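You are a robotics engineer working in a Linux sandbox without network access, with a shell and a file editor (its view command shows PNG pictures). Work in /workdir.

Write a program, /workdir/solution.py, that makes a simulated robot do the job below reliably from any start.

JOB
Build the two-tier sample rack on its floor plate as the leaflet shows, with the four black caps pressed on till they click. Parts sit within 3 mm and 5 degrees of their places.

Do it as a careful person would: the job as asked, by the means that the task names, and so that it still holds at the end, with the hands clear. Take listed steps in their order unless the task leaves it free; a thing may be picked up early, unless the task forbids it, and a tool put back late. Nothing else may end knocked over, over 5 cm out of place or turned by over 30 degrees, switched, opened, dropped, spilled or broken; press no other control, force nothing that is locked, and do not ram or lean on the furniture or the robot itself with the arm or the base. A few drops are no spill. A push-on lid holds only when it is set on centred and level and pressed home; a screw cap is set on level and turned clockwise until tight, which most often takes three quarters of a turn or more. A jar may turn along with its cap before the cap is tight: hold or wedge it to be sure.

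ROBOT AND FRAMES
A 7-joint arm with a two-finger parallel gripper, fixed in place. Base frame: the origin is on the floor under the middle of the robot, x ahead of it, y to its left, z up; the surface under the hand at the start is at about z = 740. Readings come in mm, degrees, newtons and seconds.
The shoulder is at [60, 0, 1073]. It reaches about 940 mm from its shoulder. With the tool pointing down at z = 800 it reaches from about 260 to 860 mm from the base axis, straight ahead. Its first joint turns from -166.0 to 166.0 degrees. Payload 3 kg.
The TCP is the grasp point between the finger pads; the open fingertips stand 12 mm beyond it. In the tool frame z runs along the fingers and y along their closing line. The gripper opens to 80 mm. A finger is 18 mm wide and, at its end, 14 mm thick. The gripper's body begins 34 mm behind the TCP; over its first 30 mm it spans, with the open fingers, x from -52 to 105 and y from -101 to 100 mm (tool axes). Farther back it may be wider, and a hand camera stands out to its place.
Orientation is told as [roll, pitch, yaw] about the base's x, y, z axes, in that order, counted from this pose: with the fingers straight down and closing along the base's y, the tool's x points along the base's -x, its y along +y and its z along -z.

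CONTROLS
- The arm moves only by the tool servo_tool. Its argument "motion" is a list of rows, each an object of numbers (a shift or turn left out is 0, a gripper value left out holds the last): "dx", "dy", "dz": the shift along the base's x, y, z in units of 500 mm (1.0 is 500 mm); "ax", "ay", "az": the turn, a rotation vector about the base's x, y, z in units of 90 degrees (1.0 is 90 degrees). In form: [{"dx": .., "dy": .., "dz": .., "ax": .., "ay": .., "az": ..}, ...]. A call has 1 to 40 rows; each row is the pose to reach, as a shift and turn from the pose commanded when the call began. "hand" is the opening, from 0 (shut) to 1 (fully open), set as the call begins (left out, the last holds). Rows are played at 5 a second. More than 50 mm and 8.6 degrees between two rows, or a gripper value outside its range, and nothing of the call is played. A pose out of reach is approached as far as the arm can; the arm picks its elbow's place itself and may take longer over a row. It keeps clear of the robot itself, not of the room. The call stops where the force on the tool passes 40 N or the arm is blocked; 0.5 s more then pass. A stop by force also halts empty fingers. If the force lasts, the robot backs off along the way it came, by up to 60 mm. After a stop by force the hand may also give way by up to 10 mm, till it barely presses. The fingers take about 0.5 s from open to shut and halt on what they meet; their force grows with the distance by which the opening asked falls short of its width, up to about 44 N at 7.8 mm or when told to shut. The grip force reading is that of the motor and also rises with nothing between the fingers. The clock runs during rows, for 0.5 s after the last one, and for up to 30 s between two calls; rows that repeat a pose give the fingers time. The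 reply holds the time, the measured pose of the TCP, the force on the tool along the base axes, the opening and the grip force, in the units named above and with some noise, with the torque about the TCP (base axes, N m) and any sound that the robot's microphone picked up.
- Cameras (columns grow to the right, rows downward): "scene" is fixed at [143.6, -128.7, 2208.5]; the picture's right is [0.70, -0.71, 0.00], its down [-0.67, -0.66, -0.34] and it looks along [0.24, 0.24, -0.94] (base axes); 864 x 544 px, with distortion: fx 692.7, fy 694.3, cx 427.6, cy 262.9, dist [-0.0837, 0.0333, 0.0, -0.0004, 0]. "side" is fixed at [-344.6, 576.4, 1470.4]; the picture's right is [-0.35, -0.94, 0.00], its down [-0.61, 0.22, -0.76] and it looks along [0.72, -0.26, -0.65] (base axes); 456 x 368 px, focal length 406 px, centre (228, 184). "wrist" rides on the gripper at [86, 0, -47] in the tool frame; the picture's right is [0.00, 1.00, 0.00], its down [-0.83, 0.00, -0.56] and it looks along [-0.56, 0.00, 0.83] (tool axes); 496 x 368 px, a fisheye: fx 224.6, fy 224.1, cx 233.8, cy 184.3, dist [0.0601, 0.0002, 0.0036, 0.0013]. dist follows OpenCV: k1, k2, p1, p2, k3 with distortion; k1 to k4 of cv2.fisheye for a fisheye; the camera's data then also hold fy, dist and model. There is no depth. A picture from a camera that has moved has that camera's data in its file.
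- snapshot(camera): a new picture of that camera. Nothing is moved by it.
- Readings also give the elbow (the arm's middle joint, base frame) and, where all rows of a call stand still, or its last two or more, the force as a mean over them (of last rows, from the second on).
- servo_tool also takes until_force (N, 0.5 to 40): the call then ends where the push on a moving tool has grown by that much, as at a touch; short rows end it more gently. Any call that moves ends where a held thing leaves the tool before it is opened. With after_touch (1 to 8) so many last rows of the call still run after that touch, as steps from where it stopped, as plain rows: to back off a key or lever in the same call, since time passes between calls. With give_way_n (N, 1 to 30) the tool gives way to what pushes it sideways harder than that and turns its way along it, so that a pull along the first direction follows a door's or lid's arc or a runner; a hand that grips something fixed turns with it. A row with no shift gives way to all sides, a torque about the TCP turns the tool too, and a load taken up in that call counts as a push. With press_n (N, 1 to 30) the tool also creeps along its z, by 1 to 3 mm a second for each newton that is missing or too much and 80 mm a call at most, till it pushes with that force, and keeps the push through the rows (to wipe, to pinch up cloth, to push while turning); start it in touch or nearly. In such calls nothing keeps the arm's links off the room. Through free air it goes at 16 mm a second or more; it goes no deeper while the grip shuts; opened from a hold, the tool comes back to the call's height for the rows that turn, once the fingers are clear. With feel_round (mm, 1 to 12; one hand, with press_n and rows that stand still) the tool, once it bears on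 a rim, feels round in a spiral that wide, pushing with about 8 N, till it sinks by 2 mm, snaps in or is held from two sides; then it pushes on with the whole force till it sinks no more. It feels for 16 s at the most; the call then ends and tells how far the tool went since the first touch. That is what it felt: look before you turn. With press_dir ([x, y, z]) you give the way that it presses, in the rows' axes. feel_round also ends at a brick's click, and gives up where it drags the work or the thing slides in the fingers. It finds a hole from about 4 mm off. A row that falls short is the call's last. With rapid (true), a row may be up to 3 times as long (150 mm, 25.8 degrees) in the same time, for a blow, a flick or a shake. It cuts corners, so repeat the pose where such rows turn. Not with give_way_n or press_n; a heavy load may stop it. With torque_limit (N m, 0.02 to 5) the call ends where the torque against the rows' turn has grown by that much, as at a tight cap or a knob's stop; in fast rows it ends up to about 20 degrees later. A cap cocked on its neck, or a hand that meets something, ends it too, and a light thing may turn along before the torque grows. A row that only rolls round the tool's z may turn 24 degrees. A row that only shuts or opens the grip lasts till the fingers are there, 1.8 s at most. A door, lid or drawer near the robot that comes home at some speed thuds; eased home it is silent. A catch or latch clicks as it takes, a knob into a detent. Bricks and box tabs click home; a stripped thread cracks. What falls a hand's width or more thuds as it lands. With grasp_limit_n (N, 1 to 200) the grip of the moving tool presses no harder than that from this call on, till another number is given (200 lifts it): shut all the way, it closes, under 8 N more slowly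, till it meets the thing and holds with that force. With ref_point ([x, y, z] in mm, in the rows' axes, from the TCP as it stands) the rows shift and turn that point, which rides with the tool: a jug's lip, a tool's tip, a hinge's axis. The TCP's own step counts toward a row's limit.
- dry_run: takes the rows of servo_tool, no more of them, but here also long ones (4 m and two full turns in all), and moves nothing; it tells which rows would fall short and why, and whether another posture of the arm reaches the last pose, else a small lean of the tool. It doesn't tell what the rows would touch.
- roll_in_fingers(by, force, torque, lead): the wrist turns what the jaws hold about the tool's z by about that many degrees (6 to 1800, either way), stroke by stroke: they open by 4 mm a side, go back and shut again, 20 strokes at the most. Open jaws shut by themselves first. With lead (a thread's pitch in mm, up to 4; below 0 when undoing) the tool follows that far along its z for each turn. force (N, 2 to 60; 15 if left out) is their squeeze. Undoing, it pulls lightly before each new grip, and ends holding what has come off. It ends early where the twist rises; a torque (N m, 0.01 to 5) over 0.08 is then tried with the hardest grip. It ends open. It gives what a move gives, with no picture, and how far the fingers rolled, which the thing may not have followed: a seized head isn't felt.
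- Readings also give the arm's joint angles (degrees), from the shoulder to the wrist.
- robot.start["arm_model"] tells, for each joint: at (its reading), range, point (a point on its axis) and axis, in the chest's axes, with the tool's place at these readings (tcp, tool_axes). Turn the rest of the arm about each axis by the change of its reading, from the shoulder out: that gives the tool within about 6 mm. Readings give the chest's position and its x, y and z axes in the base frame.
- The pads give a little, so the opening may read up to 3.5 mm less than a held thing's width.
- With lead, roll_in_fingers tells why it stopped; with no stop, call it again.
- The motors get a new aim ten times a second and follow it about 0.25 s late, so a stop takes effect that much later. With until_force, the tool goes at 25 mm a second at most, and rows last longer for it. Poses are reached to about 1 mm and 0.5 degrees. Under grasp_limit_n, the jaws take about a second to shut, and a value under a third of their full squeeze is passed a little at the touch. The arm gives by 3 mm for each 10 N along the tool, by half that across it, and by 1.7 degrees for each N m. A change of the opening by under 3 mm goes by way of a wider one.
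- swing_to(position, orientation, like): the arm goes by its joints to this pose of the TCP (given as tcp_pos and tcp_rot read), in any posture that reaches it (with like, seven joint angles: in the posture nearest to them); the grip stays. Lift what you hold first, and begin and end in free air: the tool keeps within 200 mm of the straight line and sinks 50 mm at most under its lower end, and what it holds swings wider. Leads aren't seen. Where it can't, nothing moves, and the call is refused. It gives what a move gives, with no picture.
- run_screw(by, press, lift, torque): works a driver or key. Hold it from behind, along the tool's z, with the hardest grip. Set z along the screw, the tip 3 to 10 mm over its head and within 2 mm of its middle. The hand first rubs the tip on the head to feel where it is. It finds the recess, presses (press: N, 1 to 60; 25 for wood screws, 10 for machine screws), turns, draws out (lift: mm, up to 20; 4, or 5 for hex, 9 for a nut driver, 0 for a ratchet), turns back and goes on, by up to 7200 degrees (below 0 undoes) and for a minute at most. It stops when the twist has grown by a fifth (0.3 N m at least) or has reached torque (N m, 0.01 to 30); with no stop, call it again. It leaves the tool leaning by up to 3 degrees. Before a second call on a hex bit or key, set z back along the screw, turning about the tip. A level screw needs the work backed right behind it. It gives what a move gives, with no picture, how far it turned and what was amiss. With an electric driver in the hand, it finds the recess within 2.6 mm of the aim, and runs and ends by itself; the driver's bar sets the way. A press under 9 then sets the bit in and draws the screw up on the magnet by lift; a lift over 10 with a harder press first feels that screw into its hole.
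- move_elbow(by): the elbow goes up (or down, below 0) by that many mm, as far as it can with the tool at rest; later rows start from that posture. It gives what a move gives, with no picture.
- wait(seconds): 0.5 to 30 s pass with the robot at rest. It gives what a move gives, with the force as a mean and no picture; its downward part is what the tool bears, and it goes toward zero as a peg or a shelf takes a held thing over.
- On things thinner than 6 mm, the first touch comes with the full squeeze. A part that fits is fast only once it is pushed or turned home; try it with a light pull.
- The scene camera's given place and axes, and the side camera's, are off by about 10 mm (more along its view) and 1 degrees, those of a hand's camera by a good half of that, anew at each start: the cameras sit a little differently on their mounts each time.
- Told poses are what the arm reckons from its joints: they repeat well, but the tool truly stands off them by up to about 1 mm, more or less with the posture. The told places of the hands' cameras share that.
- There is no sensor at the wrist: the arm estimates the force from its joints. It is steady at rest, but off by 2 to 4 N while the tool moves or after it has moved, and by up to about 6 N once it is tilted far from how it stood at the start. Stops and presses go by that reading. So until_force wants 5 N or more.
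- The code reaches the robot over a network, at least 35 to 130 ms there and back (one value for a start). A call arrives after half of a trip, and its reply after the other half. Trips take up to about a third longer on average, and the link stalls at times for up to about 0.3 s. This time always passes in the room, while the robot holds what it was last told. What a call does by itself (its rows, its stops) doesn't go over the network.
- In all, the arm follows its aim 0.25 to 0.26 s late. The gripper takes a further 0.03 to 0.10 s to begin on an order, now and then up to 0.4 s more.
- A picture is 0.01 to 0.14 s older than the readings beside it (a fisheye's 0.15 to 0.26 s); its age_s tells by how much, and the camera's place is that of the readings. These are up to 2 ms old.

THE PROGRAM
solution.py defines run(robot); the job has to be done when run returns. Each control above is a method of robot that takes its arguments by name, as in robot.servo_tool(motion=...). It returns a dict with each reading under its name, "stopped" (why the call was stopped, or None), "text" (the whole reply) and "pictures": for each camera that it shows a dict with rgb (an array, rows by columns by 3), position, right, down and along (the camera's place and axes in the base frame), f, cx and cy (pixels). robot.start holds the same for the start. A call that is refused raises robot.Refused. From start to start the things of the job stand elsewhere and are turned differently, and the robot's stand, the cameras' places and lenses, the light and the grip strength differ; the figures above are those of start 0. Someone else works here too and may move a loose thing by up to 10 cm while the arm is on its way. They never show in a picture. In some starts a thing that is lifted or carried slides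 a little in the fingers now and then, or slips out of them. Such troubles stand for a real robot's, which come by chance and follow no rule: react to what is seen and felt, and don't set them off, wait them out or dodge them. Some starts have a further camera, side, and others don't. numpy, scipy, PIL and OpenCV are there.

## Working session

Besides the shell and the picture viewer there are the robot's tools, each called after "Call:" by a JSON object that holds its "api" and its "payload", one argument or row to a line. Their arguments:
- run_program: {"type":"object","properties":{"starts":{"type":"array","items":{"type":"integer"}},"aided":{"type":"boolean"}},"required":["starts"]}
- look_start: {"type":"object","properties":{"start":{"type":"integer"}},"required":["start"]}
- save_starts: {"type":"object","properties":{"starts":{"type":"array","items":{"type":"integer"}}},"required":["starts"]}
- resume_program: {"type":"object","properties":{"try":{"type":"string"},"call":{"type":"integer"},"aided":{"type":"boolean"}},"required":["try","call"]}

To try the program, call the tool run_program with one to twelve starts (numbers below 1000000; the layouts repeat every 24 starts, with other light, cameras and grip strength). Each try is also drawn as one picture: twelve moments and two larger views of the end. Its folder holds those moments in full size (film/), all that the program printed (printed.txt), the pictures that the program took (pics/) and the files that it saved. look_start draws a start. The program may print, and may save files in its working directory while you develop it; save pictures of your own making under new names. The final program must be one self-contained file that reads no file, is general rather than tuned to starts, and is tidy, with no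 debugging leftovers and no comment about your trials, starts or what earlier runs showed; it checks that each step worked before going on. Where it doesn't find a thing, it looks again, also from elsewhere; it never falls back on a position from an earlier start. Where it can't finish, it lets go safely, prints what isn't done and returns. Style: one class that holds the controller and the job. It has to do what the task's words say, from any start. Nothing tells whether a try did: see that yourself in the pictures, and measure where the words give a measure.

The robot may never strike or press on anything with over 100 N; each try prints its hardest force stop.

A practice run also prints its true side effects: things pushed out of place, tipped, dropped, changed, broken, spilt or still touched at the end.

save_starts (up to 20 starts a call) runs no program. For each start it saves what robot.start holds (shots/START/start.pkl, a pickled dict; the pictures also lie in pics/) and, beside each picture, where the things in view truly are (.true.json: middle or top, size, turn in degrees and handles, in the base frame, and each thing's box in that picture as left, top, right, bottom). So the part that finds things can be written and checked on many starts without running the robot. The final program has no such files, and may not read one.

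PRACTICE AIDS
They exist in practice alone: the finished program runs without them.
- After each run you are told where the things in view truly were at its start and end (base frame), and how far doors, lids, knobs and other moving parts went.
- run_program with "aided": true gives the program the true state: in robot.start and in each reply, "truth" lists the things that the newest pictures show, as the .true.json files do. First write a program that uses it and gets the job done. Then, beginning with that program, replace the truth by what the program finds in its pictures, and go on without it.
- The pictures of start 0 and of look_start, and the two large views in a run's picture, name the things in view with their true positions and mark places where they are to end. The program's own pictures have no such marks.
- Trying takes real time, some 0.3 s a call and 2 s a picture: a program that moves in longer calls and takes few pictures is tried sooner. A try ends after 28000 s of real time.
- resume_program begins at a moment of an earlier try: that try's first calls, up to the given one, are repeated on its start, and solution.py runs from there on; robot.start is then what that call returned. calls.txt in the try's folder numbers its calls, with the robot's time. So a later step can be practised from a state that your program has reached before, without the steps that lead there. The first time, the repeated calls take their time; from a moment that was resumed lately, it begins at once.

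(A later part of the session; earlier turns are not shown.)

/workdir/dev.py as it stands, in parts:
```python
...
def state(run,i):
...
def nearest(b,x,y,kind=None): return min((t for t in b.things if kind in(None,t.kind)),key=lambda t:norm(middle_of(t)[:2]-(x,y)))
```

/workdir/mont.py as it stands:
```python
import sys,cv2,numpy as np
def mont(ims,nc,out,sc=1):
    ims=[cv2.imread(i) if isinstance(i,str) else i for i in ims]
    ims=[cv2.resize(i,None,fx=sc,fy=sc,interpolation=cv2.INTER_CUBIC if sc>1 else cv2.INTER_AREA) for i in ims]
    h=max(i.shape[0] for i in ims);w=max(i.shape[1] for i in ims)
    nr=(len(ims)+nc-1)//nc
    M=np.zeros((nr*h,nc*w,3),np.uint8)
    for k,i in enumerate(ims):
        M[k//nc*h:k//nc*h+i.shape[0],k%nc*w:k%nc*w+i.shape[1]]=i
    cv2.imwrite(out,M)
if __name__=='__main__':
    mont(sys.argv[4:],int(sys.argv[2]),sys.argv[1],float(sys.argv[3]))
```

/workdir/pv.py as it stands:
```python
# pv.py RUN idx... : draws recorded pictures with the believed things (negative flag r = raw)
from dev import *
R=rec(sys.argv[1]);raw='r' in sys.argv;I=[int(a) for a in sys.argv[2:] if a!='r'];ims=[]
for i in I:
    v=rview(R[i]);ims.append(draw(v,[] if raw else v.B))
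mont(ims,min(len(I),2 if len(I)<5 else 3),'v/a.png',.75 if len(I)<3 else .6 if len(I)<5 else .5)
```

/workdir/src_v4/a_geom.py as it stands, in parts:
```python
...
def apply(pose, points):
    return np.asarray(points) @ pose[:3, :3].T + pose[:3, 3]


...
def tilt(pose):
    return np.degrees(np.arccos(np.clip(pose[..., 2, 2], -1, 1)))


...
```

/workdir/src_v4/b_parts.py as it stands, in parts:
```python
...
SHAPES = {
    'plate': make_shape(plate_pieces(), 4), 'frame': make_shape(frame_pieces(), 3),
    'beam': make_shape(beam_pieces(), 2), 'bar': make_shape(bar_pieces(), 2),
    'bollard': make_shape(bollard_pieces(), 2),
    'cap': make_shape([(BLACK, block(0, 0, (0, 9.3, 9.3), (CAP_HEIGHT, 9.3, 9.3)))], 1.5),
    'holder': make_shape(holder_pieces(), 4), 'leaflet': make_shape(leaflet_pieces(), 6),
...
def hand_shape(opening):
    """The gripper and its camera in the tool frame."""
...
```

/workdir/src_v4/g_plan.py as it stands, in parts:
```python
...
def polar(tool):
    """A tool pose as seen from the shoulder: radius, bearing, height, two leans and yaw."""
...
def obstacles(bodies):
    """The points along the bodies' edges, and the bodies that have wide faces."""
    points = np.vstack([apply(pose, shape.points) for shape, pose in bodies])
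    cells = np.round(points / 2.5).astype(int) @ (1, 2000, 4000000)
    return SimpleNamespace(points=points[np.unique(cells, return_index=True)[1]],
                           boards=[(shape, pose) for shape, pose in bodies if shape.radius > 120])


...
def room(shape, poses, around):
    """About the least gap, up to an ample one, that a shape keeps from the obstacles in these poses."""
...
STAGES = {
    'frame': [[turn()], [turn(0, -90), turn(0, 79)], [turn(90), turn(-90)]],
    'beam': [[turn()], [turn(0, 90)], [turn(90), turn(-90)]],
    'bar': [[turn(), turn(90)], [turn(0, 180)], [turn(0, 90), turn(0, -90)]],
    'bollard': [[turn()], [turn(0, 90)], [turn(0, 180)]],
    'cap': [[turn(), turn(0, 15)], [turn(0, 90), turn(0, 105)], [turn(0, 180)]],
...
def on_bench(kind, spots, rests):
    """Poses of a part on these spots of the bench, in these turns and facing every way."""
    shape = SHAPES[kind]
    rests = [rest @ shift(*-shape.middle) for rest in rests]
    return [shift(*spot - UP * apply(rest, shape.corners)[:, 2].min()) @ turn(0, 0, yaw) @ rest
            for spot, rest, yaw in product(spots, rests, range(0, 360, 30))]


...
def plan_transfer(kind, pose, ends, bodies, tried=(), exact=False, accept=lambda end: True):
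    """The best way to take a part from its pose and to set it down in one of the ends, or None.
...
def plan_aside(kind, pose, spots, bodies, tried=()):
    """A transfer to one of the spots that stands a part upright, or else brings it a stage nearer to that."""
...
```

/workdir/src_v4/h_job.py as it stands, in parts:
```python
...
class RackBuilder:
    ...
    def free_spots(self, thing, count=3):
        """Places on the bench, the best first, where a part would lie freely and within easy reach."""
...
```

```bash
cd /workdir && sed -n 420,820p src/h_job.py; cat src/i_dev.py; cat build.sh
```

```text
        self.move([self.holding_at(pose, 30), self.holding_at(pose, 9)], 5, 0, until_force=8)
        self.move([self.holding_at(pose, -4)], 1.5, 0, until_force=6)
        height = self.height_over(pose)
        self.log('set down at', height, self.reading['contact_force'], 'tilt', tilt(pose), polar(self.tool))  # DEV
        self.held.pose = settled(self.held.kind, pose)
        self.in_hand = inverse(self.tool) @ self.held.pose
        thing = self.let_go()
        self.set_hand(0)
        if self.reading['width'] > self.grip_width - 4:
            self.held = thing
            raise RuntimeError(f'a {thing.kind} clings to a finger')
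        if tilt(pose) > 20 or height > FELT_HOME or not self.refit([self.look()], thing):
            self.look_around(middle_of(thing))

    def line_up(self, host, place):
        """Holds the part exactly over a place on the plate or on a loose frame."""
        for _ in range(3):
            view, before = self.look(2), self.tool
            self.refit_held(view)
            if not (self.refit_rack([view]) if host is self.plate else self.refit([view], host) or host.seen_closely):
                raise RuntimeError(f'a {host.kind} is not where it was')
            self.move([self.holding_at(host.pose @ place, CLEAR[self.held.kind])], 10)
            if is_near(self.tool, before, 2.5, 1.5):
                return

    def enter(self, host, place, depth=-5.0):
        """Lowers the held part into its guides, to this height over home. On the rack, it may feel for them."""
        kind, heights = self.held.kind, []
        self.travel(self.holding_at(host.pose @ place, CLEAR[kind]))
        self.focus = middle_of(self.held)
        for _ in range(2):
            self.line_up(host, place)
            target = host.pose @ place
            if self.move([self.holding_at(target, ENTRY[kind])], 5, until_force=8):
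                self.log('entry off', (inverse(target) @ self.held.pose)[:3, 3])  # DEV
                self.move([self.holding_at(target, depth)], 2, 0, until_force=9 if host is self.plate else 5)
            self.log('seat', (inverse(target) @ self.held.pose)[:3, 3], self.reading['contact_force'])  # DEV
            if host is self.plate and FELT_HOME < self.height_over(target) < ENTRY[kind]:
                self.servo(STILL, press_n=12, feel_round=4, press_dir=[0, 0, -1])
                self.log('felt', (inverse(target) @ self.held.pose)[:3, 3], self.reading['contact_force'])  # DEV
            heights.append(self.height_over(target))
            if heights[-1] < max(FELT_HOME, depth + 3) or self.clicked:
                return
            self.move([shift(0, 0, CLEAR[kind] - heights[-1]) @ self.tool], 8)
        if kind in ('cap', 'bollard') and min(heights) > SPIGOT_HEIGHT - 3:
            self.in_hand = self.in_hand @ shift(*2 * SHAPES[kind].middle) @ turn(0, 180)
            raise RuntimeError(f'a {kind} seems to be upside down')
        raise RuntimeError(f'a {kind} did not go home')

    def insert(self, place):
        """Sets the held part into a place on the plate, and looks that it sits there."""
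        kind = self.held.kind
        self.enter(self.plate, place)
        thing = self.let_go()
        self.set_hand(80)
        view = self.look()
        self.refit_rack([view])
        target = self.plate.pose @ place
        thing.pose, quality = fit([view], SHAPES[kind], target, (1, 1, 0.01, 0.005, 0.005, 1), self.bodies(thing),
                                  (5, 3, 2))
        self.log('PLACED', kind, (inverse(target) @ thing.pose)[:3, 3], turn_between(np.eye(4), inverse(target) @ thing.pose), 'q', quality)  # DEV
        if kind == 'cap':
            thing.pose = target
        elif quality < 0.8 * SURE[kind] or pose_gap(kind, thing.pose, target) > SEEN_HOME:
            self.forget(thing)
            raise RuntimeError(f'a {kind} is not seen in its place')

    def press_cap(self, cap):
        """Presses a cap home with the tips of the shut fingers. It has to have clicked by then."""
        tool = min((pose @ shift(0, 0, CAP_HEIGHT + 13.5) @ DOWN for pose in like_poses('cap', cap.pose)),
                   key=lambda pose: strain(pose) + abs(posture(pose).twist - posture(self.tool).twist) / 90)
        self.focus = middle_of(cap)
        self.travel(self.raised(tool), hand=0.0)
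        if self.move([shift(0, 0, 6) @ tool], 5, 0, until_force=8):
            self.move([shift(0, 0, -3) @ tool], 2, 0, until_force=6)
        if self.tool[2, 3] < tool[2, 3] + FELT_HOME:
            self.servo(STILL * 4, press_n=CAP_PRESS, press_dir=[0, 0, -1])
        height = self.tool[2, 3] - tool[2, 3]
        self.log('cap pressed', height, self.reading['contact_force'], 'clicked', self.clicked)  # DEV
        self.move([shift(0, 0, 40) @ tool], 8, 0)
        if self.clicked:
            self.join(min(self.built(), key=lambda thing: gap_between(cap, thing)), cap)
            self.clicked = False
        elif abs(height) > 2:
            self.forget(cap)
            raise RuntimeError('a cap is not felt in its place')
        else:
            for thing in self.built():
                thing.latches = bool(thing.caps) or None
            raise RuntimeError('a cap did not click')

    def feel_latch(self, frame, place):
        """Slips the held cap onto a spigot of a loose frame, too lightly to click, and gives how far over home it rests.

        The frame's top rail serves as the gauge for that height.
        """
        self.travel(self.holding_at(frame.pose @ place, CLEAR['cap']))
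        self.focus = middle_of(frame)
        self.line_up(frame, place)
        rail = frame.pose @ on_rail(place)
        self.move([self.holding_at(rail, CLEAR['cap']), self.holding_at(rail, 9)], 12)
        self.move([self.holding_at(rail, -4)], 1, 0, until_force=5)
        self.servo([(0, 0, -1.5, 0, 0, 0)] * 2)
        home = self.tool[2, 3] + TIER - RAIL_TOP
        self.log('rail', self.height_over(rail), self.reading['contact_force'])  # DEV
        self.in_hand = inverse(self.tool) @ shift(0, 0, -self.height_over(rail)) @ self.held.pose
        self.move([self.holding_at(rail, CLEAR['cap'])], 12, 0)
        self.enter(frame, place, 7.0)
        self.move([shift(0, 0, home + 3 - self.tool[2, 3]) @ self.tool], 1)
        aim = self.tool[2, 3]
        while self.tool[2, 3] - aim < 1.7 and aim > home - 3 and not self.clicked:
            self.servo([(0, 0, -0.5, 0, 0, 0)] * 2)
            aim -= 0.5
            self.log('  aim', aim - home, self.tool[2, 3] - home, self.reading['contact_force'])  # DEV
        return self.tool[2, 3] - home

    def try_cap_on(self, frame):
        """Finds out with the held cap whether a frame latches it, if the hand has room there."""
        def has_room(place):
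            return all(hand_room(self.holding_at(frame.pose @ pose), self.grip_width + RELEASE, around) > 2
                       for pose in (place, on_rail(place)))

        around = obstacles(self.bodies(self.held))
        place = next(filter(has_room, self.easiest(frame.pose, CAP_SEATS)), None)
        for _ in range(2):
            if place is not None and frame.latches is None:
                height = self.feel_latch(frame, place)
                self.log('LATCH', height, self.clicked, frame.pose[:3, 3])  # DEV
                if self.clicked:
                    cap = self.let_go()
                    cap.pose, self.clicked = frame.pose @ place, False
                    self.join(frame, cap)
                    return
                if 0.15 < abs(height - LATCH_HEIGHT / 2) < 1.1:
                    frame.latches = bool(height > LATCH_HEIGHT / 2)
                self.move([shift(0, 0, CLEAR['cap']) @ self.tool], 4, 0)

    # ------------------------------------------------------------ getting at parts

    def free_spots(self, thing, count=3):
        """Places on the bench, the best first, where a part would lie freely and within easy reach."""
        others = [other for other in self.things if other is not thing]
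        points = [apply(other.pose, SHAPES[other.kind].points[::4]) for other in others]
        tall = [own for own, other in zip(points, others) if other.kind in ('plate', 'frame', 'leaflet')]
        spots = ground_grid(self.plate.pose[:3, 3], 640, BENCH_Z)[::4, ::4].reshape(-1, 3)
        size, radius = SHAPES[thing.kind].radius, norm(spots[:, :2] - SHOULDER[:2])
        gaps = [cKDTree(np.vstack(group)[:, :2]).query(spots[:, :2])[0] for group in (points + [self.clutter], tall)]
        spare = np.min([gaps[0] - max(size, 35), gaps[1] - 130, inside_by(self.bench, spots) - size - 60,
                        radius - 340, 700 - radius], axis=0)
        chosen = []
        for _ in range(count):
            chosen.append(spots[spare.argmax()])
            spare[norm(spots - chosen[-1]) < 70] = -np.inf
        return chosen

    def plan_aside(self, thing, *ignored):
        bodies = self.bodies(thing, *ignored)
        if not is_covered(thing.kind, thing.pose, bodies):
            plans = (plan_aside(thing.kind, thing.pose, self.free_spots(thing, count), bodies, self.tried)
                     for count in (2, 6))
            return next(filter(None, plans), None)
        return None

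    def look_closer(self, thing):
        """Finds out from near by how a part lies. False where it is upright or that has been done."""
        if thing.seen_closely or tilt(thing.pose) < 15:
            return False
        self.forget(thing)
        self.look_around(middle_of(thing))
        return True

    def put_aside(self, thing):
        """Moves a part to a free spot, and turns it toward upright. False where the hand can't get at it."""
        plan = self.plan_aside(thing)
        self.log('aside', thing.kind, thing.place, plan and plan.end[:3, 3], plan and tilt(plan.end))  # DEV
        if not plan:
            return False
        touched = [other for other in all_but(self.loose() + self.built(), [thing])
                   if thing.place is None and gap_between(thing, other) < 3]
        self.pick(thing, plan)
        self.set_down(plan.end)
        self.tried = []
        if touched:
            self.look_around(middle_of(touched[0]))
        return True

    def drag(self, thing):
        """Draws a flat part to where it can be taken, under the tips of the shut fingers. False where that is no help."""
        def is_free(pose):
            points = apply(pose, SHAPES[thing.kind].points[::4])
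            return inside_by(self.bench, points).min() > 30 and norm(points[:, None] - self.clutter).min(initial=99) > 20

        bodies = self.bodies(thing)
        plan = not is_covered(thing.kind, thing.pose, bodies) and plan_drag(thing.kind, thing.pose, bodies, self.tried, is_free)
        if not plan:
            return False
        self.log('DRAG', thing.kind, polar(plan.tool), plan.pull)  # DEV
        tool = self.approach(thing, plan.tool, 0)
        if not self.move([tool @ shift(0, 0, -25), shift(0, 0, 6) @ tool], 5, 0, until_force=10):
            raise RuntimeError(f'the hand met something over a {thing.kind}')
        self.move([shift(0, 0, -4) @ tool], 2, 0, until_force=5)
        before = self.tool[:2, 3]
        self.servo(np.outer(np.linspace(0, 1, 31), np.r_[plan.pull, 0, 0, 0]), press_n=7, press_dir=[0, 0, -1])
        thing.pose = shift(*self.tool[:2, 3] - before) @ thing.pose
        self.move([shift(0, 0, 40) @ self.tool], 10, 0)
        self.look_around(middle_of(thing))
        return True

    def unblock(self, thing):
        """Puts aside a loose part that keeps the hand from this one. False where there is none."""
        near = [other for other in self.loose() if other is not thing and gap_between(thing, other) < 100]
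        if not self.plan_aside(thing, *near):
            return False
        near.sort(key=lambda other: (not self.plan_aside(thing, other), gap_between(thing, other)))
        return any(map(self.put_aside, near))

    def dismantle(self):
        """Takes a part of the latest step out of the rack again. False where that can't be done."""
        parts = sorted(self.built(), key=lambda thing: -thing.place)
        return any(map(self.put_aside, takewhile(lambda thing: thing.kind == parts[0].kind, parts)))

    def dig_out(self, thing):
        """Takes a part out of the rack where the rack keeps the hand from this one."""
        beside, alone = (plan_lift(thing.kind, thing.pose, self.bodies(*self.loose(), *gone)) for gone in ([], self.built()))
        return bool(not beside and (alone or self.lies_on_plate(thing)) and self.dismantle())

    def free(self, things):
        """Does one thing toward having one of these parts upright and easy to take. False where nothing helps."""
        ways = self.look_closer, self.put_aside, self.unblock, self.drag, self.dig_out
        return any(way(thing) for way in ways for thing in things)

    def lies_on_plate(self, thing):
        local = apply(inverse(self.plate.pose) @ thing.pose, SHAPES[thing.kind].points)
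        return (abs(local[:, :2]) < (130, 82)).all(1).any()

    def is_stray(self, thing, kind, target):
        """Whether a loose part lies on the plate, has fallen over, or is shut in once such a part is at the target."""
        if self.lies_on_plate(thing) or (tilt(thing.pose) > 15 and (thing.kind != 'frame' or kind == 'frame')):
            return True
        beside = plan_lift(thing.kind, thing.pose, self.bodies(*self.loose()) + [(SHAPES[kind], target)])
        alone = plan_lift(thing.kind, thing.pose, self.bodies(*self.loose(), *self.built()))
        return not (beside and alone) or beside.cost > alone.cost + 1.5

    # ------------------------------------------------------------ the steps

    def choose(self, things, ends):
        """The part to bring to one of the ends, and the plan for it. Those that lie near the rack go first."""
        choices = [(thing, plan_transfer(thing.kind, thing.pose, ends, self.bodies(thing), self.tried, exact=True))
                   for thing in things if not is_covered(thing.kind, thing.pose, self.bodies(thing))]
        return min((choice for choice in choices if choice[1]), default=(None, None),
                   key=lambda choice: choice[1].cost + ramp(self.rack_distance(choice[0]), 0, 250))

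    def get_at(self, kind, things):
        """Does one thing toward having one of these parts, or another of their kind, ready to take."""
        if self.free(things):
            return
        if things and not self.missing()[kind]:
            self.focus, self.tried = middle_of(things[0]), []
            self.forget(things[0])
            raise RuntimeError(f'no {kind} can be got at')
        self.comb_bench(kind)

    def sort_frames(self):
        """Does one thing toward knowing which frames latch a cap, and so belong in the upper tier."""
        frames = self.unsorted_frames()
        if self.free(sorted((frame for frame in frames if tilt(frame.pose) > 3), key=lambda frame: -tilt(frame.pose))):
            return
        frames = [frame for frame in frames if tilt(frame.pose) <= 3] or frames
        cap, plan = self.choose(self.loose('cap'), [frame.pose @ seat for frame in frames for seat in CAP_SEATS])
        if not plan:
            self.get_at('cap', self.loose('cap'))
            return
        self.pick(cap, plan)
        for frame in frames:
            if self.held and DEV.mode: self.try_cap_on(frame); continue  # DEV
            if self.held and self.unsorted_frames():
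                self.try_cap_on(frame)
        self.clear_hand()
        if all(frame.latches is None for frame in frames):
            self.free(frames[self.next_round() % len(frames):])

    def adopt(self):
        """Counts the loose parts that sit in open places to the rack. A cap is pressed home instead."""
        for number in self.open_places():
            kind, target = PLACES[number][0], self.plate.pose @ PLACES[number][1]
            for thing in self.loose(kind):
                if pose_gap(kind, thing.pose, target) < SEEN_HOME:
                    thing.pose, self.tried = target, []
                    if kind != 'cap':
                        thing.place = number
                    elif not self.is_misbuilt():
                        self.press_cap(thing)

    def is_misbuilt(self):
        """Whether a frame may be in the wrong tier, or a part is lacking under those of a later step."""
        first = self.open_places()[0]
        self.unsorted_frames()
        return any(not suits(thing, thing.place) or (thing.place > first and thing.kind != PLACES[first][0])
                   for thing in self.built())

    def advance(self, number):
        """Does one thing toward filling this place."""
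        kind, target = PLACES[number][0], self.plate.pose @ PLACES[number][1]
        if self.is_misbuilt() and (self.free([thing for thing in self.loose() if self.lies_on_plate(thing)])
                                   or self.dismantle()):
            return
        if kind == 'frame' and self.unsorted_frames():
            self.sort_frames()
            return
        things = [thing for thing in self.loose(kind) if suits(thing, number)]
        thing, plan = self.choose(things, like_poses(kind, target))
        if self.free([other for other in all_but(self.loose(), [thing]) if self.is_stray(other, kind, target)]):
            return
        if plan:
            place = inverse(self.plate.pose) @ plan.end
            self.pick(thing, plan)
            self.insert(place)
        else:
            self.get_at(kind, things)

    def inspect(self):
        """Looks from three sides whether the parts are still in their places."""
        middle = apply(self.plate.pose, (0, RACK_Y, 130))
        views = self.look_at(middle, [(-70, 50, 270), (0, 45, 270), (0, 80, 270), (70, 50, 270)])
        self.review(views, self.built(), middle)

    def clear_hand(self):
        """Sets a held part down on a free spot, and draws the hand clear."""
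        if self.held:
            kind, around = self.held.kind, obstacles(self.bodies(self.held))
            self.move([shift(0, 0, 20) @ self.tool], 5, 0)
            poses = self.easiest(np.eye(4), on_bench(kind, self.free_spots(self.held, 2), sum(STAGES[kind], [])))
            fitting = (pose for pose in poses if hand_room(self.holding_at(pose), self.grip_width + RELEASE, around) > 2)
            self.set_down(next(fitting, poses[0]))
        else:
            with suppress(RuntimeError):
                self.move([into_reach(self.tool @ shift(0, 0, -40), 190)], 10, 0)
        with suppress(RuntimeError):
            self.move([self.raised(self.tool)], 20, 0)
        self.right_elbow()

    def recover(self):
        """Frees the hand and looks at where the trouble was."""
        focus = self.focus
        self.clear_hand()
        if self.clutter is not None:
            self.look_around(focus)
            self.search(self.rack_middle())

    def work(self):
        """Does the next thing that the job needs. True once the rack stands and is checked."""
        if self.clutter is None:
            self.survey()
            self.focus = self.holder.pose[:3, 3]
            self.search(self.focus)
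        self.adopt()
        if self.open_places():
            self.advance(self.open_places()[0])
            return False
        self.inspect()
        self.adopt()
        return not self.open_places()

    def build(self):
        fewest, troubled = len(PLACES), False
        while self.patience > 0:
            try:
                if troubled:
                    self.recover()
                if self.work():
                    print('The rack is built.')
                    return
                troubled, self.patience = False, self.patience - 1
            except Exception as setback:
                print(f'Setback: {setback}.')
                self.log('TROUBLE', str(setback), '' if type(setback) is RuntimeError else 'BUG ' + traceback.format_exc())  # DEV
                troubled, self.patience = True, self.patience - SETBACK
            if len(self.open_places()) < fewest:
                fewest, self.patience = len(self.open_places()), PATIENCE
            if len(PLACES) - fewest >= DEV.until or self.reading['time'] > DEV.limit: break  # DEV
        with suppress(RuntimeError, self.robot.Refused):
            self.clear_hand()
        left = Counter(PLACES[number][0] for number in self.open_places())
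        print('Not done:', ', '.join(f'{count} x {kind}' for kind, count in left.items()) or 'the last check')


def run(robot):
    try:  # DEV
      dev_setup()  # DEV
      RackBuilder(robot).build()
    finally:  # DEV
      dev_save()  # DEV


import pickle, sys, traceback  # DEV
LOG = open('log.txt', 'w') if 'dev' not in sys.modules else sys.stdout  # DEV
RECORD = []  # DEV
DEV = SimpleNamespace(drop=0.0, lean=45, at=(0.15, 1.0), rng=None, last=None, mode='', kinds=KIT, most=99, until=99, limit=5000)  # DEV
def dev_setup(): pass  # DEV
def dev_reading(self):  # DEV
    usual = ('time', 'tcp_', 'contact_', 'torque', 'width', 'finger_', 'joint', 'elbow', 'chest', 'mean', 'truth')  # DEV
    for line in self.reading['text'].split('\n'):  # DEV
        if 'heard' in line or not line.startswith(usual) and 'changed by as much' not in line: self.log('  >>', line[:230], self.reading['tcp_pos'], self.reading['width'])  # DEV
def dev_picture(self, picture, shot):  # DEV
    if 'heard' in shot.get('text', ''): self.log('  >> in shot', shot['text'][:200])  # DEV
    RECORD.append(dict(picture={**picture, 'rgb': cv2.imencode('.png', picture['rgb'])[1]}, mount=self.mount, tool=self.tool, width=self.reading['width'], time=self.reading['time'], bench=self.bench, clutter=self.clutter, tone=self.lens.bench, held=[t is self.held for t in self.things], things=[(t.kind, t.pose, t.place) for t in self.things], truth=shot.get('truth'), more=[(t.latches, list(t.caps)) for t in self.things]))  # DEV
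    print('#%d' % (len(RECORD) - 1), end=' ', file=LOG)  # DEV
def dev_drop(self, way):  # DEV
    DEV.rng = DEV.rng or np.random.default_rng(int(abs(self.mount[0, 3]) * 1e4) + int(self.robot.start['pictures']['wrist']['rgb'].sum()))  # DEV
    if not self.held or self.held.kind not in DEV.kinds or DEV.last == len(self.built()) or DEV.most <= 0 or norm(way[-1][:2, 3] - self.plate.pose[:2, 3]) > 150: return  # DEV
    DEV.last = len(self.built())  # DEV
    if DEV.rng.random() > DEV.drop: return  # DEV
    DEV.most -= 1  # DEV
    way = spaced(self.tool, way, 10); k = int(DEV.rng.uniform(*DEV.at) * len(way))  # DEV
    self.move(way[:max(k, 1)], rest=0); self.log('INJECTED DROP', self.held.kind, apply(inverse(self.plate.pose), self.tool[:3, 3]))  # DEV
    leans = [nudge(self.tool, np.r_[0, 0, 65, unit(DEV.rng.normal(size=2)) * DEV.lean, 0], self.tool[:3, 3]) for _ in range(30)]  # DEV
    self.move([shift(0, 0, 65) @ self.tool] + [p for p in leans if strain(p) < 2.2][:1], rest=0)  # DEV
    self.servo([(0, 0, 0, 0, 0, 0)] * 2, hand=float(self.grip_width + 25) / 80); self.set_hand(0)  # DEV
def dev_save(): pickle.dump(RECORD, open('record.pkl', 'wb'))  # DEV
#!/bin/bash
# build.sh -> dev build; build.sh final -> strips DEV lines
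cd /workdir; cat src/*.py > solution.py
if [ "$1" = final ]; then python3 - <<'P'
import re
s=''.join(l for l in open('solution.py') if not l.rstrip().endswith('# DEV'))
s=s.replace('      RackBuilder(robot).build()','    RackBuilder(robot).build()')
s=re.sub(r'\n{4,}','\n\n\n',s);s=re.sub(r'\n\n\n(    \S)',r'\n\n\1',s).rstrip()+'\n'
open('solution.py','w').write(s)
P
fi
if [ "$1" = dev ]; then printf '%s\n' "$2" >> solution.py; fi
python3 -m py_compile solution.py && wc -l solution.py
```

```bash
cd /workdir && cat dev.py; cat mkres.py; cat lg.sh ll.sh; cat ed.py
```

```text
import glob,pickle,time,sys
for f in sorted(glob.glob('/workdir/src/*.py')): exec(compile(open(f).read(),f,'exec'))
from mont import mont
np.set_printoptions(suppress=True,precision=2,linewidth=170)
def toolpose(r):
    T=shift(*r['tcp_pos']);T[:3,:3]=Rotation.from_euler('xyz',r['tcp_rot'],degrees=True).as_matrix()@np.diag([-1.,1,-1]);return T
KIND={'rack floor plate':'plate','end frame':'frame','rack beam':'beam','deck bar':'bar','guard bollard':'bollard'}
def tpose(t):
    k=KIND[t['name']];return k,shift(*t['centre'][:2],t['foot_top_z'][0])@turn(0,0,t['yaw'])@shift(*-SHAPES[k].middle[:2])
def load(s):
    S=pickle.load(open(f'/workdir/runs/005_start{s}/shots.pkl','rb'))
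    lens=make_lens(S[1][1]['pictures']['wrist']);V=[];lens.bench=bench_tone([a[1]['pictures']['wrist']['rgb'] for a in S[1:17]])
    for tag,r,l in S[1:]:
        p=r['pictures']['wrist'];C=camera_pose(p)
        v=make_view(p,lens,C,clear_of_hand(lens,inverse(toolpose(l))@C,80,14));v.tag=tag;v.raw=p['rgb'];v.f=getattr(classify,'f',None);v.tool=toolpose(l);v.told=C;V.append(v)
    return S,V
def draw(v,bodies,k=2,match=True):
    im=cv2.resize(np.clip(v.rgb[:,:,::-1]*(0.6+0.4*v.valid[...,None]),0,255).astype(np.uint8),None,fx=k,fy=k,interpolation=cv2.INTER_CUBIC)
    for i,(s,p) in enumerate(bodies):
        l=match_edges(v,s,p,bodies[:i]+bodies[i+1:],2)
        for q,t,o in zip(l.pixels,l.trust,l.offset):
            cv2.circle(im,tuple(np.round(((q+.5)*k-.5)*8).astype(int)),6,(0,255,0) if t>.5 and abs(o)<1.2 else (255,0,255),-1,cv2.LINE_AA,3)
    return im
STARTS=[28,29,30,31,32,33,35,36,39,40,43,46]
def loadc(s):
    S,V=load(s);c,P=pickle.load(open('/workdir/cal.pkl','rb'))[s]
    for v in V: v.pose=v.told@c
    return S,V,P
def grid_on(im,ur,vr,k,st):
    o=im.copy()
    us=range(int(np.ceil(ur[0]/st))*st,int(ur[1]),st);vs=range(int(np.ceil(vr[0]/st))*st,int(vr[1]),st)
    for a in us: x=int(round((a-ur[0])*k));cv2.line(o,(x,0),(x,im.shape[0]),(0,255,0),1)
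    for a in vs: y=int(round((vr[1]-a)*k));cv2.line(o,(0,y),(im.shape[1],y),(0,255,0),1)
    im=cv2.addWeighted(im,.75,o,.25,0)
    for a in us: cv2.putText(im,str(a),(int((a-ur[0])*k)-8,12),0,.35,(255,255,255),1)
    for a in vs: cv2.putText(im,str(a),(0,int((vr[1]-a)*k)+3),0,.35,(255,255,255),1)
    return im
def ortho(VT,fn,ur,vr,k,st,g=1):
    U,W=np.meshgrid(np.arange(ur[0],ur[1],1/k),np.arange(vr[1],vr[0],-1/k))
    P=np.stack([np.broadcast_to(a,U.shape) for a in fn(U,W)],-1).reshape(-1,3);acc=0;n=1e-6
    for v,T in VT:
        px=project(v,apply(T,P));w=sample(v.valid,px)[:,None];acc=acc+sample(getattr(v,"raw",v.rgb).astype(np.float32),px)*w;n=n+w
    return grid_on((255*(acc/n/255)**g).reshape(*U.shape,3)[:,:,::-1].astype(np.uint8).copy(),ur,vr,k,st)
def pad(ims,ax):
    m=max(i.shape[1-ax] for i in ims)
    return np.concatenate([np.pad(i,((0,m-i.shape[0]) if ax else (0,4),(0,4) if ax else (0,m-i.shape[1]),(0,0))) for i in ims],ax)

PAL=np.array([(60,130,60),(255,0,0),(0,80,255),(0,230,230),(90,0,90),(255,150,255),(200,160,0),(255,255,255),(20,70,130)],float)
def seg(v): return (np.clip(np.tensordot(v.colours,PAL,(0,0))/np.maximum(1,v.colours.sum(0))[...,None],0,255)*(0.4+0.6*v.valid[...,None])).astype(np.uint8)

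def rec(run): return pickle.load(open(glob.glob(f'/workdir/runs/{run}/record.pkl')[-1],'rb'))
def rview(r,margin=3):
    p={**r['picture'],'rgb':cv2.imdecode(r['picture']['rgb'],1)};lens=make_lens(p);lens.bench=r['tone'];C=camera_pose(p)@r['mount']
    v=make_view(p,lens,C,clear_of_hand(lens,inverse(r['tool'])@C,r['width'],margin));v.raw=p['rgb'];v.tool=r['tool'];v.B=[(SHAPES[k],p) for k,p,_ in r['things']];return v

def state(run,i):
    r=rec(run)[i];b=RackBuilder.__new__(RackBuilder);b.things=[];b.lost=[make_thing(k,np.eye(4)) for k in Counter(KIT).elements()];b.tried=[];b.held=None;b.rounds=0;b.reading={'time':r['time']}
    b.bench,b.clutter,b.mount=r['bench'],r['clutter'],r['mount']
    for n,(k,p,place) in enumerate(r['things']):
        t=b.add(k,p);t.place=place
        if r.get('more'): t.latches,t.caps=r['more'][n]
        for _ in t.caps: b.lost=all_but(b.lost,[l for l in b.lost if l.kind=='cap'][:1])
        if k in('plate','holder'): setattr(b,k,t)
    return b
def nearest(b,x,y,kind=None): return min((t for t in b.things if kind in(None,t.kind)),key=lambda t:norm(middle_of(t)[:2]-(x,y)))
# mkres.py RUN IDX : python that restores the believed state of recorded picture IDX in a resumed try
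from dev import *
import base64,zlib
r=rec(sys.argv[1])[int(sys.argv[2])]
st={k:r[k] for k in ('mount','bench','clutter','tone','things')};st['more']=r.get('more')
print('''
import base64, zlib
ST = pickle.loads(zlib.decompress(base64.b64decode(%r)))
init0 = RackBuilder.__init__
def init(self, robot):
    robot.start.update(robot.wait(seconds=0.5)); robot.start['pictures'] = robot.snapshot(camera='wrist')['pictures']
    init0(self, robot)
    self.mount, self.bench, self.clutter, self.lens.bench = ST['mount'], ST['bench'], ST['clutter'], ST['tone']
    for n, (k, p, place) in enumerate(ST['things']):
        t = self.add(k, p); t.place = place
        if ST['more']: t.latches, t.caps = ST['more'][n]
        for _ in t.caps: self.lost.remove([l for l in self.lost if l.kind == 'cap'][0]) if 0 else setattr(self, 'lost', all_but(self.lost, [l for l in self.lost if l.kind == 'cap'][:1]))
        if k in ('plate', 'holder'): setattr(self, k, t)
    self.focus = self.tool[:3, 3]
RackBuilder.__init__ = init
'''%base64.b64encode(zlib.compress(pickle.dumps(st))).decode())
#!/bin/bash
# lg.sh RUNPREFIX : the notable lines of each try
for d in runs/$1*; do echo "== $d t=$(sed 's/#[0-9]* //g' $d/log.txt | awk 'NF{t=$1}END{print t}') snaps=$(grep -c 'heard: snap' $d/log.txt) latch=$(grep LATCH $d/log.txt | sed 's/.*LATCH //' | awk '{printf "%s%s ",$1,($2=="True"?"!":"")}') $(tail -1 $d/printed.txt | cut -c1-150)"; grep -E "TROUBLE|>>|felt|aside|DRAG|found|INJECT|missing \{'" $d/log.txt | grep -v "row 1 (row 1\|None None\|heard: snap\|stops so far\|the tool went since\|it sank and\|left the tool\|heard: thud"| sed "s,; the commanded pose is now the measured one,," | sed -E 's/(#[0-9]+ )+(#[0-9]+ )/\2/; s/([0-9]{2})\.[0-9]+/\1/g' | cut -c1-${W:-150} | head -${N:-14}; done
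#!/bin/bash
# ll.sh RUN t0 t1 : log lines in that time span
sed -E 's/(#[0-9]+ )+(#[0-9]+ )/\2/' runs/$1/log.txt | awk -v a=$2 -v b=$3 '{t=($1 ~ /^#/)?$2:$1} t>=a && t<=b' | grep -v "swung\|  aim\|stops so far\|the tool went since\|entry off" | sed "s,; the commanded pose is now the measured one,,; s/out of reach, approached as far as the arm can: //" | sed -E 's/([0-9]{2})\.[0-9]+/\1/g; s/, /,/g' | cut -c1-${W:-140} | head -${N:-60}
def sub(f,a,b):
    s=open(f).read();assert s.count(a)==1,(f,a,s.count(a));open(f,'w').write(s.replace(a,b))
def between(path,start,end,new):
    s=open(path).read();i=s.index(start);j=s.index(end,i);open(path,'w').write(s[:i]+new+s[j:])
```

```bash
cd /workdir && ./ll.sh 030_start1 640 800; cat > t27.py <<'E'
from dev import *
b=state('030_start1',83)
t=nearest(b,510,49,'frame');print(t.pose,tilt(t.pose))
bodies=b.bodies(t)
for count in (2,6,12):
    spots=b.free_spots(t,count);print(np.array(spots))
    for n,rests in enumerate(STAGES['frame']):
        t0=time.time()
        around=obstacles(bodies)
        p=plan_transfer('frame',t.pose,on_bench('frame',spots,rests),bodies)
        q=plan_transfer('frame',t.pose,on_bench('frame',spots,rests),bodies,accept=lambda e:room(SHAPES['frame'],[e],around)>8)
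        print(count,n,p and (p.cost,p.end[:3,3]),q and (q.cost,q.end[:3,3]),time.time()-t0)
p=b.plan_aside(t);print(p.end,p.cost)
E
python3 t27.py
```

```text
#64  640 refit bar None [701,134,740] by 0.27 q 0.98
 640 aside frame None [511,49,749] 79
 640 PICK frame tilt 91 [439,26,776,-1.3,-1.2,93] grasp [-12,50,46] open 35 cost 6.68
#65  644 refit frame None [520,180,766] by 0.65 q 0.9
 650 width 17 off [-0.3,-0.0,-0.0] [0.6,-0.1,-0.6]
#66  655 in hand by [-1.0,0.4,0.6] [-0.1,0.2,0.0] q 0.83
 660 set down at 0.99 [0.9,0.1,-2.6] tilt 79 [442,14,771,7.9,-8.0,45]
#71  681 missing {}
#76  703 refit beam None [382,234,740] by 26 q 0.09
 703 found beam [374,224,740] 0.0 rack 135
 703 missing {}
 703 aside frame None [511,49,749] 79
 703 PICK frame tilt 78 [526,7.9,760,-2.4,2.3,51] grasp [0.0,-50,58] open 27 cost 5.4
#77  713 refit frame None [510,48,749] by 0.69 q 0.88
 719 width 18 off [0.2,0.5,0.2] [-1.1,-1.9,0.7]
#78  722 in hand by [-0.4,0.2,0.4] [-0.2,-0.1,-0.0] q 0.78
 727 set down at 0.67 [0.4,1.2,-2.7] tilt 79 [528,8.0,760,-3.0,2.6,51]
#83  749 missing {}
 749 aside frame None [511,49,749] 79
 749 PICK frame tilt 78 [527,8.0,761,-2.7,2.2,51] grasp [0.0,-50,58] open 27 cost 5.4
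#84  756 refit frame None [510,49,749] by 0.49 q 0.89
 762 width 17 off [0.2,-0.4,0.7] [-0.8,-1.4,0.3]
#85  764 in hand by [-0.3,0.5,0.6] [-0.5,-0.2,-0.2] q 0.8
 770 set down at 0.69 [-1.3,-1.0,2.4] tilt 79 [528,8.0,760,-3.3,2.5,51]
#90  791 missing {}
 791 aside frame None [511,49,749] 79
 791 PICK frame tilt 78 [527,8.1,761,-2.9,2.1,51] grasp [0.0,-50,58] open 27 cost 5.41
#91  799 refit frame None [511,50,749] by 0.6 q 0.9
[[  0.1   -0.87   0.49 510.95]
 [  0.17   0.5    0.85  49.63]
 [ -0.98   0.     0.19 749.19]
 [  0.     0.     0.     1.  ]] 79.0
[[541.03 101.72 740.  ]
 [573.03  37.72 740.  ]]
2 0 (np.float64(5.0057066260491245), array([573.03,  44.32, 740.  ])) (np.float64(5.015699328979451), array([569.73,  43.44, 740.  ])) 7.765700340270996
2 1 (np.float64(5.419562308543465), array([510.95,  49.63, 749.19])) (np.float64(5.419562308543465), array([510.95,  49.63, 749.19])) 0.1630690097808838
2 2 None None 0.16945886611938477
[[541.03 101.72 740.  ]
 [573.03  37.72 740.  ]
 [221.03 645.72 740.  ]
 [125.03 725.72 740.  ]
 [461.03 213.72 740.  ]
 [589.03 197.72 740.  ]]
6 0 (np.float64(4.975142229254299), array([214.43, 645.72, 740.  ])) (np.float64(5.015699328979451), array([569.73,  43.44, 740.  ])) 0.294689416885376
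6 1 (np.float64(5.419562308543465), array([510.95,  49.63, 749.19])) (np.float64(5.419562308543465), array([510.95,  49.63, 749.19])) 0.38309311866760254
6 2 None None 0.5181958675384521
[[541.03 101.72 740.  ]
 [573.03  37.72 740.  ]
 [221.03 645.72 740.  ]
 [125.03 725.72 740.  ]
 [461.03 213.72 740.  ]
 [589.03 197.72 740.  ]
 [ 29.03 565.72 740.  ]
 [109.03 485.72 740.  ]
 [669.03 421.72 740.  ]
 [333.03 693.72 740.  ]
 [477.03 133.72 740.  ]
 [ 45.03 645.72 740.  ]]
12 0 (np.float64(4.975142229254299), array([214.43, 645.72, 740.  ])) (np.float64(5.015699328979451), array([569.73,  43.44, 740.  ])) 0.49486231803894043
12 1 (np.float64(5.419562308543465), array([510.95,  49.63, 749.19])) (np.float64(5.419562308543465), array([510.95,  49.63, 749.19])) 0.8790781497955322
12 2 None None 1.0490503311157227
[[  0.5    0.87   0.   569.73]
 [ -0.87   0.5    0.    43.44]
 [  0.     0.     1.   740.  ]
 [  0.     0.     0.     1.  ]] 5.015699328979451
```

```bash
cd /workdir && cat > t27.py <<'E'
from dev import *
for i in (83,84,91):
  b=state('030_start1',i)
  t=nearest(b,510,49,'frame');print(t.pose,tilt(t.pose), apply(t.pose,SHAPES['frame'].corners)[:,2].min())
  bodies=b.bodies(t)
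  for count in (6,):
    spots=b.free_spots(t,count)
    for n,rests in enumerate(STAGES['frame'][:1]):
        t0=time.time()
        around=obstacles(bodies)
        p=plan_transfer('frame',t.pose,on_bench('frame',spots,rests),bodies)
        print(count,n,p and (p.cost,p.end[:3,3],polar(p.tool),polar(p.end@p.grasp.pose),p.grasp.pose[:3,3],p.grasp.pose[:3,2],p.grasp.pose[:3,1],apply(p.tool,hand_shape(20).corners)[:,2].min()),time.time()-t0)
E
python3 t27.py; sed -n 1,129p src/b_parts.py
```

```text
[[  0.1   -0.87   0.49 510.95]
 [  0.17   0.5    0.85  49.63]
 [ -0.98   0.     0.19 749.19]
 [  0.     0.     0.     1.  ]] 79.0 740.0
6 0 (np.float64(4.975142229254299), array([214.43, 645.72, 740.  ]), array([451.27,  15.6 , 767.62, -13.29,  13.58, 224.4 ]), array([711.01,  78.1 , 796.5 , -58.71, -12.37, 101.9 ]), array([-7.79, 50.  , 56.5 ]), array([ 0.87, -0.  , -0.5 ]), array([-0., -1.,  0.]), np.float64(753.3486119790412)) 7.506542921066284
[[  0.1   -0.86   0.49 510.8 ]
 [  0.17   0.5    0.85  49.4 ]
 [ -0.98   0.     0.2  749.42]
 [  0.     0.     0.     1.  ]] 78.44771790773544 740.7597525567228
6 0 None 0.1228032112121582
[[  0.1   -0.86   0.49 510.93]
 [  0.17   0.5    0.85  50.02]
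 [ -0.98  -0.     0.2  749.49]
 [  0.     0.     0.     1.  ]] 78.61247450846763 740.617832381571
6 0 None 0.1395552158355713
# ---------------------------------------------------------------- the kit and the hand

BENCH, BLUE, ORANGE, YELLOW, BLACK, GREY, SLATE, WHITE, WOOD, STEEL = range(10)
BENCH_Z = 740.0
PLATE_TOP, HOLDER_TOP = 11.0, 15.0
POST_X, POST_Y, RACK_Y, PIN_Y = 110.0, 50.0, 10.0, -70.0
TIER, RAIL_TOP, POCKET_FLOOR, SLOT_PITCH = 100.0, 96.0, 68.0, 58.0
PIN_TOP, SPIGOT_HEIGHT, CAP_HEIGHT = 33.0, 20.0, 24.0
BAR_FACES = np.array([(0, 0, 1), (0, 0, -1), (0, 0, -1), (-1, 0, 0), (0, 0, -1), (1, 0, 0), (0, 0, 0), (0, 0, 0)])


def spigot(x, y, z):
    return STEEL, block(x, y, (z, 6, 6), (z + 14, 6, 6), (z + SPIGOT_HEIGHT, 3.5, 3.5))


def plate_pieces():
    pieces = [(SLATE, box((-140, 140), (-85, 85), (3, PLATE_TOP))),
              (WHITE, box((-56, 56), (-80, -62), (PLATE_TOP, PLATE_TOP + 0.3)))]
    for x in (-POST_X, POST_X):
        pieces += [spigot(x, RACK_Y + y, PLATE_TOP) for y in (-POST_Y, POST_Y)]
        pieces.append((STEEL, rod(x, PIN_Y, (PLATE_TOP, 5), (PIN_TOP, 5), sides=8)))
    return pieces


def frame_pieces():
    """An end frame stands on z = 0 with its posts along y and its pockets toward +x."""
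    brace = apply(shift(0, 0, 56) @ turn(-60.7), rod(0, 0, (-47, 2.5), (47, 2.5), sides=6))
    pieces = [(BLUE, brace)] + [(BLUE, box((-6, 6), (-42, 42), z)) for z in ((16.5, 30.5), (82, RAIL_TOP))]
    for y in (-POST_Y, POST_Y):
        pieces += [(BLUE, block(0, y, (0, 8.8, 8.8), (TIER, 8.8, 8.8))), spigot(0, y, TIER),
                   (BLUE, box((8.5, 22), (y - 9.5, y + 9.5), (65, POCKET_FLOOR)))]
        pieces += [(BLUE, box((8.5, 22), (y + 7 * side, y + 9.5 * side), (67, 79))) for side in (-1, 1)]
    return pieces


def beam_pieces():
    ribs = [slot * SLOT_PITCH + side for slot in (-1, 0, 1) for side in (-17, 17)]
    return [(ORANGE, block(0, 0, (0, 97, 5), (3, 99.7, 6), (18, 99.7, 6)))] + [
        (ORANGE, block(x, 0, (17.5, 3.2, 5.9), (23, 0.7, 3.5))) for x in ribs]


def bar_pieces():
    """A bar has a skin on each face, in the order of BAR_FACES."""
    skins = [box((-13, 13), (-56, 56), (15.8, 16)), box((-12, 12), (-42, 42), (0, 0.2))]
    for side in (-1, 1):
        skins += [box((-13, 13), (42 * side, 56 * side), (13.3, 13.5)), box((12 * side, 12.5 * side), (-42, 42), (0.2, 15.8))]
    return [(GREY, skin) for skin in skins] + [(STEEL, box((-12.4, 12.4), (-55.9, 55.9), (13.5, 15.8))),
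                                               (STEEL, box((-12, 12), (-41.9, 41.9), (0.2, 13.5)))]


def bollard_pieces():
    bands = [(YELLOW, 0, 12), (BLACK, 12, 18), (YELLOW, 18, 30), (BLACK, 30, 36)]
    return [(colour, rod(0, 0, (low, 10), (high, 10))) for colour, low, high in bands] + [
        (YELLOW, rod(0, 0, (36, 10), (42.5, 10), (46, 6)))]


def holder_pieces():
    return [(WOOD, box((-120, 120), (-70, 70), (0, HOLDER_TOP)))] + [
        (STEEL, block(x, y, (HOLDER_TOP, 9, 1.5), (HOLDER_TOP + 8, 9, 1.5)))
        for x in (-93, -31, 31, 93) for y in (-POST_Y, POST_Y)]


def leaflet_pieces():
    """The leaflet leans back, toward +y, on a prop."""
    return [(WHITE, apply(turn(-30), box((-210, 210), (0, 2), (2, 305)))),
            (STEEL, np.vstack([box((-205, 205), (8, 240), [0]), box((-205, 205), [155], [255])]))]


SHAPES = {
    'plate': make_shape(plate_pieces(), 4), 'frame': make_shape(frame_pieces(), 3),
    'beam': make_shape(beam_pieces(), 2), 'bar': make_shape(bar_pieces(), 2),
    'bollard': make_shape(bollard_pieces(), 2),
    'cap': make_shape([(BLACK, block(0, 0, (0, 9.3, 9.3), (CAP_HEIGHT, 9.3, 9.3)))], 1.5),
    'holder': make_shape(holder_pieces(), 4), 'leaflet': make_shape(leaflet_pieces(), 6),
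}
KIT = {'frame': 4, 'beam': 4, 'bar': 6, 'bollard': 2, 'cap': 4}
# The turns in which a thing can come to rest; in the first it is upright.
RESTS = {
    'frame': [turn(), turn(0, -90), turn(0, 79), turn(0, 90), turn(0, 101), turn(0, -79), turn(0, -101),
              turn(9), turn(-9), turn(0, 25), turn(0, -25), turn(90), turn(-90)],
    'beam': [turn(), turn(90)], 'bar': [turn(), turn(0, 90), turn(0, 180)],
    'bollard': [turn(), turn(0, 90), turn(0, 180)], 'cap': [turn(), turn(0, 90)],
}
# Turns all round, for a part that has fallen against other things.
ASKEW = {
    'frame': [turn(0, pitch) @ turn(roll) for pitch in range(-75, 76, 15) for roll in range(0, 360, 15 + abs(pitch) // 5)],
    'beam': [turn(0, pitch) @ turn(roll) for pitch in range(0, 91, 6) for roll in range(0, 360, 45)],
    'bar': [turn(pitch) @ turn(0, roll) for pitch in range(0, 90, 10) for roll in range(0, 360, 30)],
    'bollard': [turn(0, pitch) for pitch in range(15, 180, 15)],
    'cap': [turn(0, pitch) @ turn(0, 0, roll) for pitch in (30, 60, 90) for roll in (0, 30, 60)],
}


def make_thing(kind, pose):
    """A thing on the bench. place is its number among the rack's places; latches and caps are for frames."""
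    return SimpleNamespace(kind=kind, pose=pose, place=None, seen_closely=False, latches=None, caps=[])


def members(thing):
    """The kind and pose of a thing and of each cap that has clicked onto it."""
    return [(thing.kind, thing.pose)] + [('cap', thing.pose @ cap) for cap in thing.caps]


def all_but(things, without):
    return [thing for thing in things if all(thing is not other for other in without)]


def middle_of(thing):
    return apply(thing.pose, SHAPES[thing.kind].middle)


def gap_between(thing, other):
    return distance(SHAPES[thing.kind], apply(inverse(thing.pose) @ other.pose, SHAPES[other.kind].points)).min()


@lru_cache(maxsize=None)
def hand_shape(opening):
    """The gripper and its camera in the tool frame."""
    pieces = [block(0, 0, (-34, 18, 101), (-70, 28, 104), (-100, 32, 104)), box((-52, -20), (-14, 14), (-100, -38)),
              box((72, 106), (-14, 14), (-75, -42)), box((0, 100), (-8, 8), (-125, -62)),
              box((-25, 25), (-90, 90), (-160, -100)), rod(0, 0, (-100, 50), (-290, 60), sides=8)]
    for side in (-1, 1):
        inner = side * opening / 2
        pieces += [box((-9, 9), (inner, inner + side * 14.5), (-7, 12)),
                   np.vstack([box((-9, 9), (inner + side * 9, inner + side * 15), [-7]),
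                              box((-11, 11), (inner + side * 9, inner + side * 26.5), (-34, -26))])]
    return make_shape([(STEEL, piece) for piece in pieces], 6)
```

```bash
cd /workdir && ./ll.sh 030_start0 900 1130 | grep -v "missing {}\|width\|in hand"; ./ll.sh 030_start8 270 420 | grep -v "missing {}\|width\|in hand"| head -40; python3 pv.py 030_start8 38 39 40 41
```

```text
 910 rack by [0.4,-0.9,-0.0] 0.22 q 0.73
 916 seat [0.4,-0.7,1.3] [-1.7,-2.1,-1.5]
#96  921 rack by [-0.3,1.6,0.0] -0.28 q 0.74
 921 PLACED frame [-1.4,-0.4,0.0] [0.0,0.0,0.1] q 0.74
 921 PICK beam tilt 0.0 [347,47,755,-0.0,0.0,88] grasp [-20,-0.0,15] open 30 cost 0.17
#97  927 refit beam None [311,240,740] by 0.26 q 0.96
 937 INJECTED DROP beam [-77,-100,161]
 940   >> heard: thud [397,311,965] 36
 941 TROUBLE a beam slipped out of the fingers 
#102  966 rack by [0.2,-0.4,-0.0] 0.02 q 0.7
 966 found beam [429,231,746] 90 rack 74
 966 aside beam None None None
 966 aside beam None [189,698,740] 0.0
 966 PICK beam tilt 0.0 [394,51,755,-0.0,0.0,92] grasp [40,0.0,15] open 30 cost 0.47
#103  988 refit beam None [340,284,740] by 0.83 q 0.95
1008 set down at 0.18 [0.3,0.8,-1.3] tilt 0.0 [705,82,754,0.1,-0.1,97]
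#105 1013 refit beam None [189,699,740] by 1.44 q 0.92
1013 aside beam None [291,308,746] 90
1013 PICK beam tilt 90 [429,39,757,14,3.3,102] grasp [55,11,9.0] open 36 cost 9.28
#106 1022 refit beam None [429,232,746] by 0.32 q 0.9
1041 set down at 1.06 [1.0,0.7,0.1] tilt 90 [420,59,758,12,-7.4,60]
#112 1064 rack by [0.3,-0.0,-0.0] -0.06 q 0.72
1064 aside beam None [759,20,839] 90
1064 PICK beam tilt 90 [376,44,757,43,-11,-104] grasp [-58,11,9.0] open 36 cost 10
#113 1077 refit beam None [291,309,746] by 0.56 q 0.97
1096 set down at -0.61 [0.5,3.0,0.0] tilt 90 [686,1.3,897,38,-23,58]
1121 aside beam None [301,314,740] 0.0
1121 PICK beam tilt 90 [683,2.5,906,-24,-38,-32] grasp [-66,0.0,18] open 30 cost 5.79
#35  281 refit bollard None [687,5.2,740] by 0.87 q 0.54
 291 INJECTED DROP bollard [162,-109,184]
 296   >> heard: thud [670,-23,989] 44
 297 TROUBLE a bollard slipped out of the fingers 
#40  319 rack by [0.1,-0.1,0.0] -0.12 q 0.73
 319 found bollard [615,-34,750] 90 rack 41
 319 aside bollard None None None
 319 aside bollard None None None
 319 TROUBLE no bollard can be got at 
#45  364 rack by [0.2,0.0,0.0] 0.02 q 0.74
 364 found bollard [615,-34,750] 90 rack 41
 364 aside bollard None None None
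 364 aside bollard None None None
 364 TROUBLE no bollard can be got at 
#50  410 rack by [-0.1,-0.2,0.0] 0.03 q 0.78
 410 found bollard [615,-34,750] 90 rack 41
 410 aside bollard None None None
 410 aside bollard None None None
 410 TROUBLE no bollard can be got at 
```

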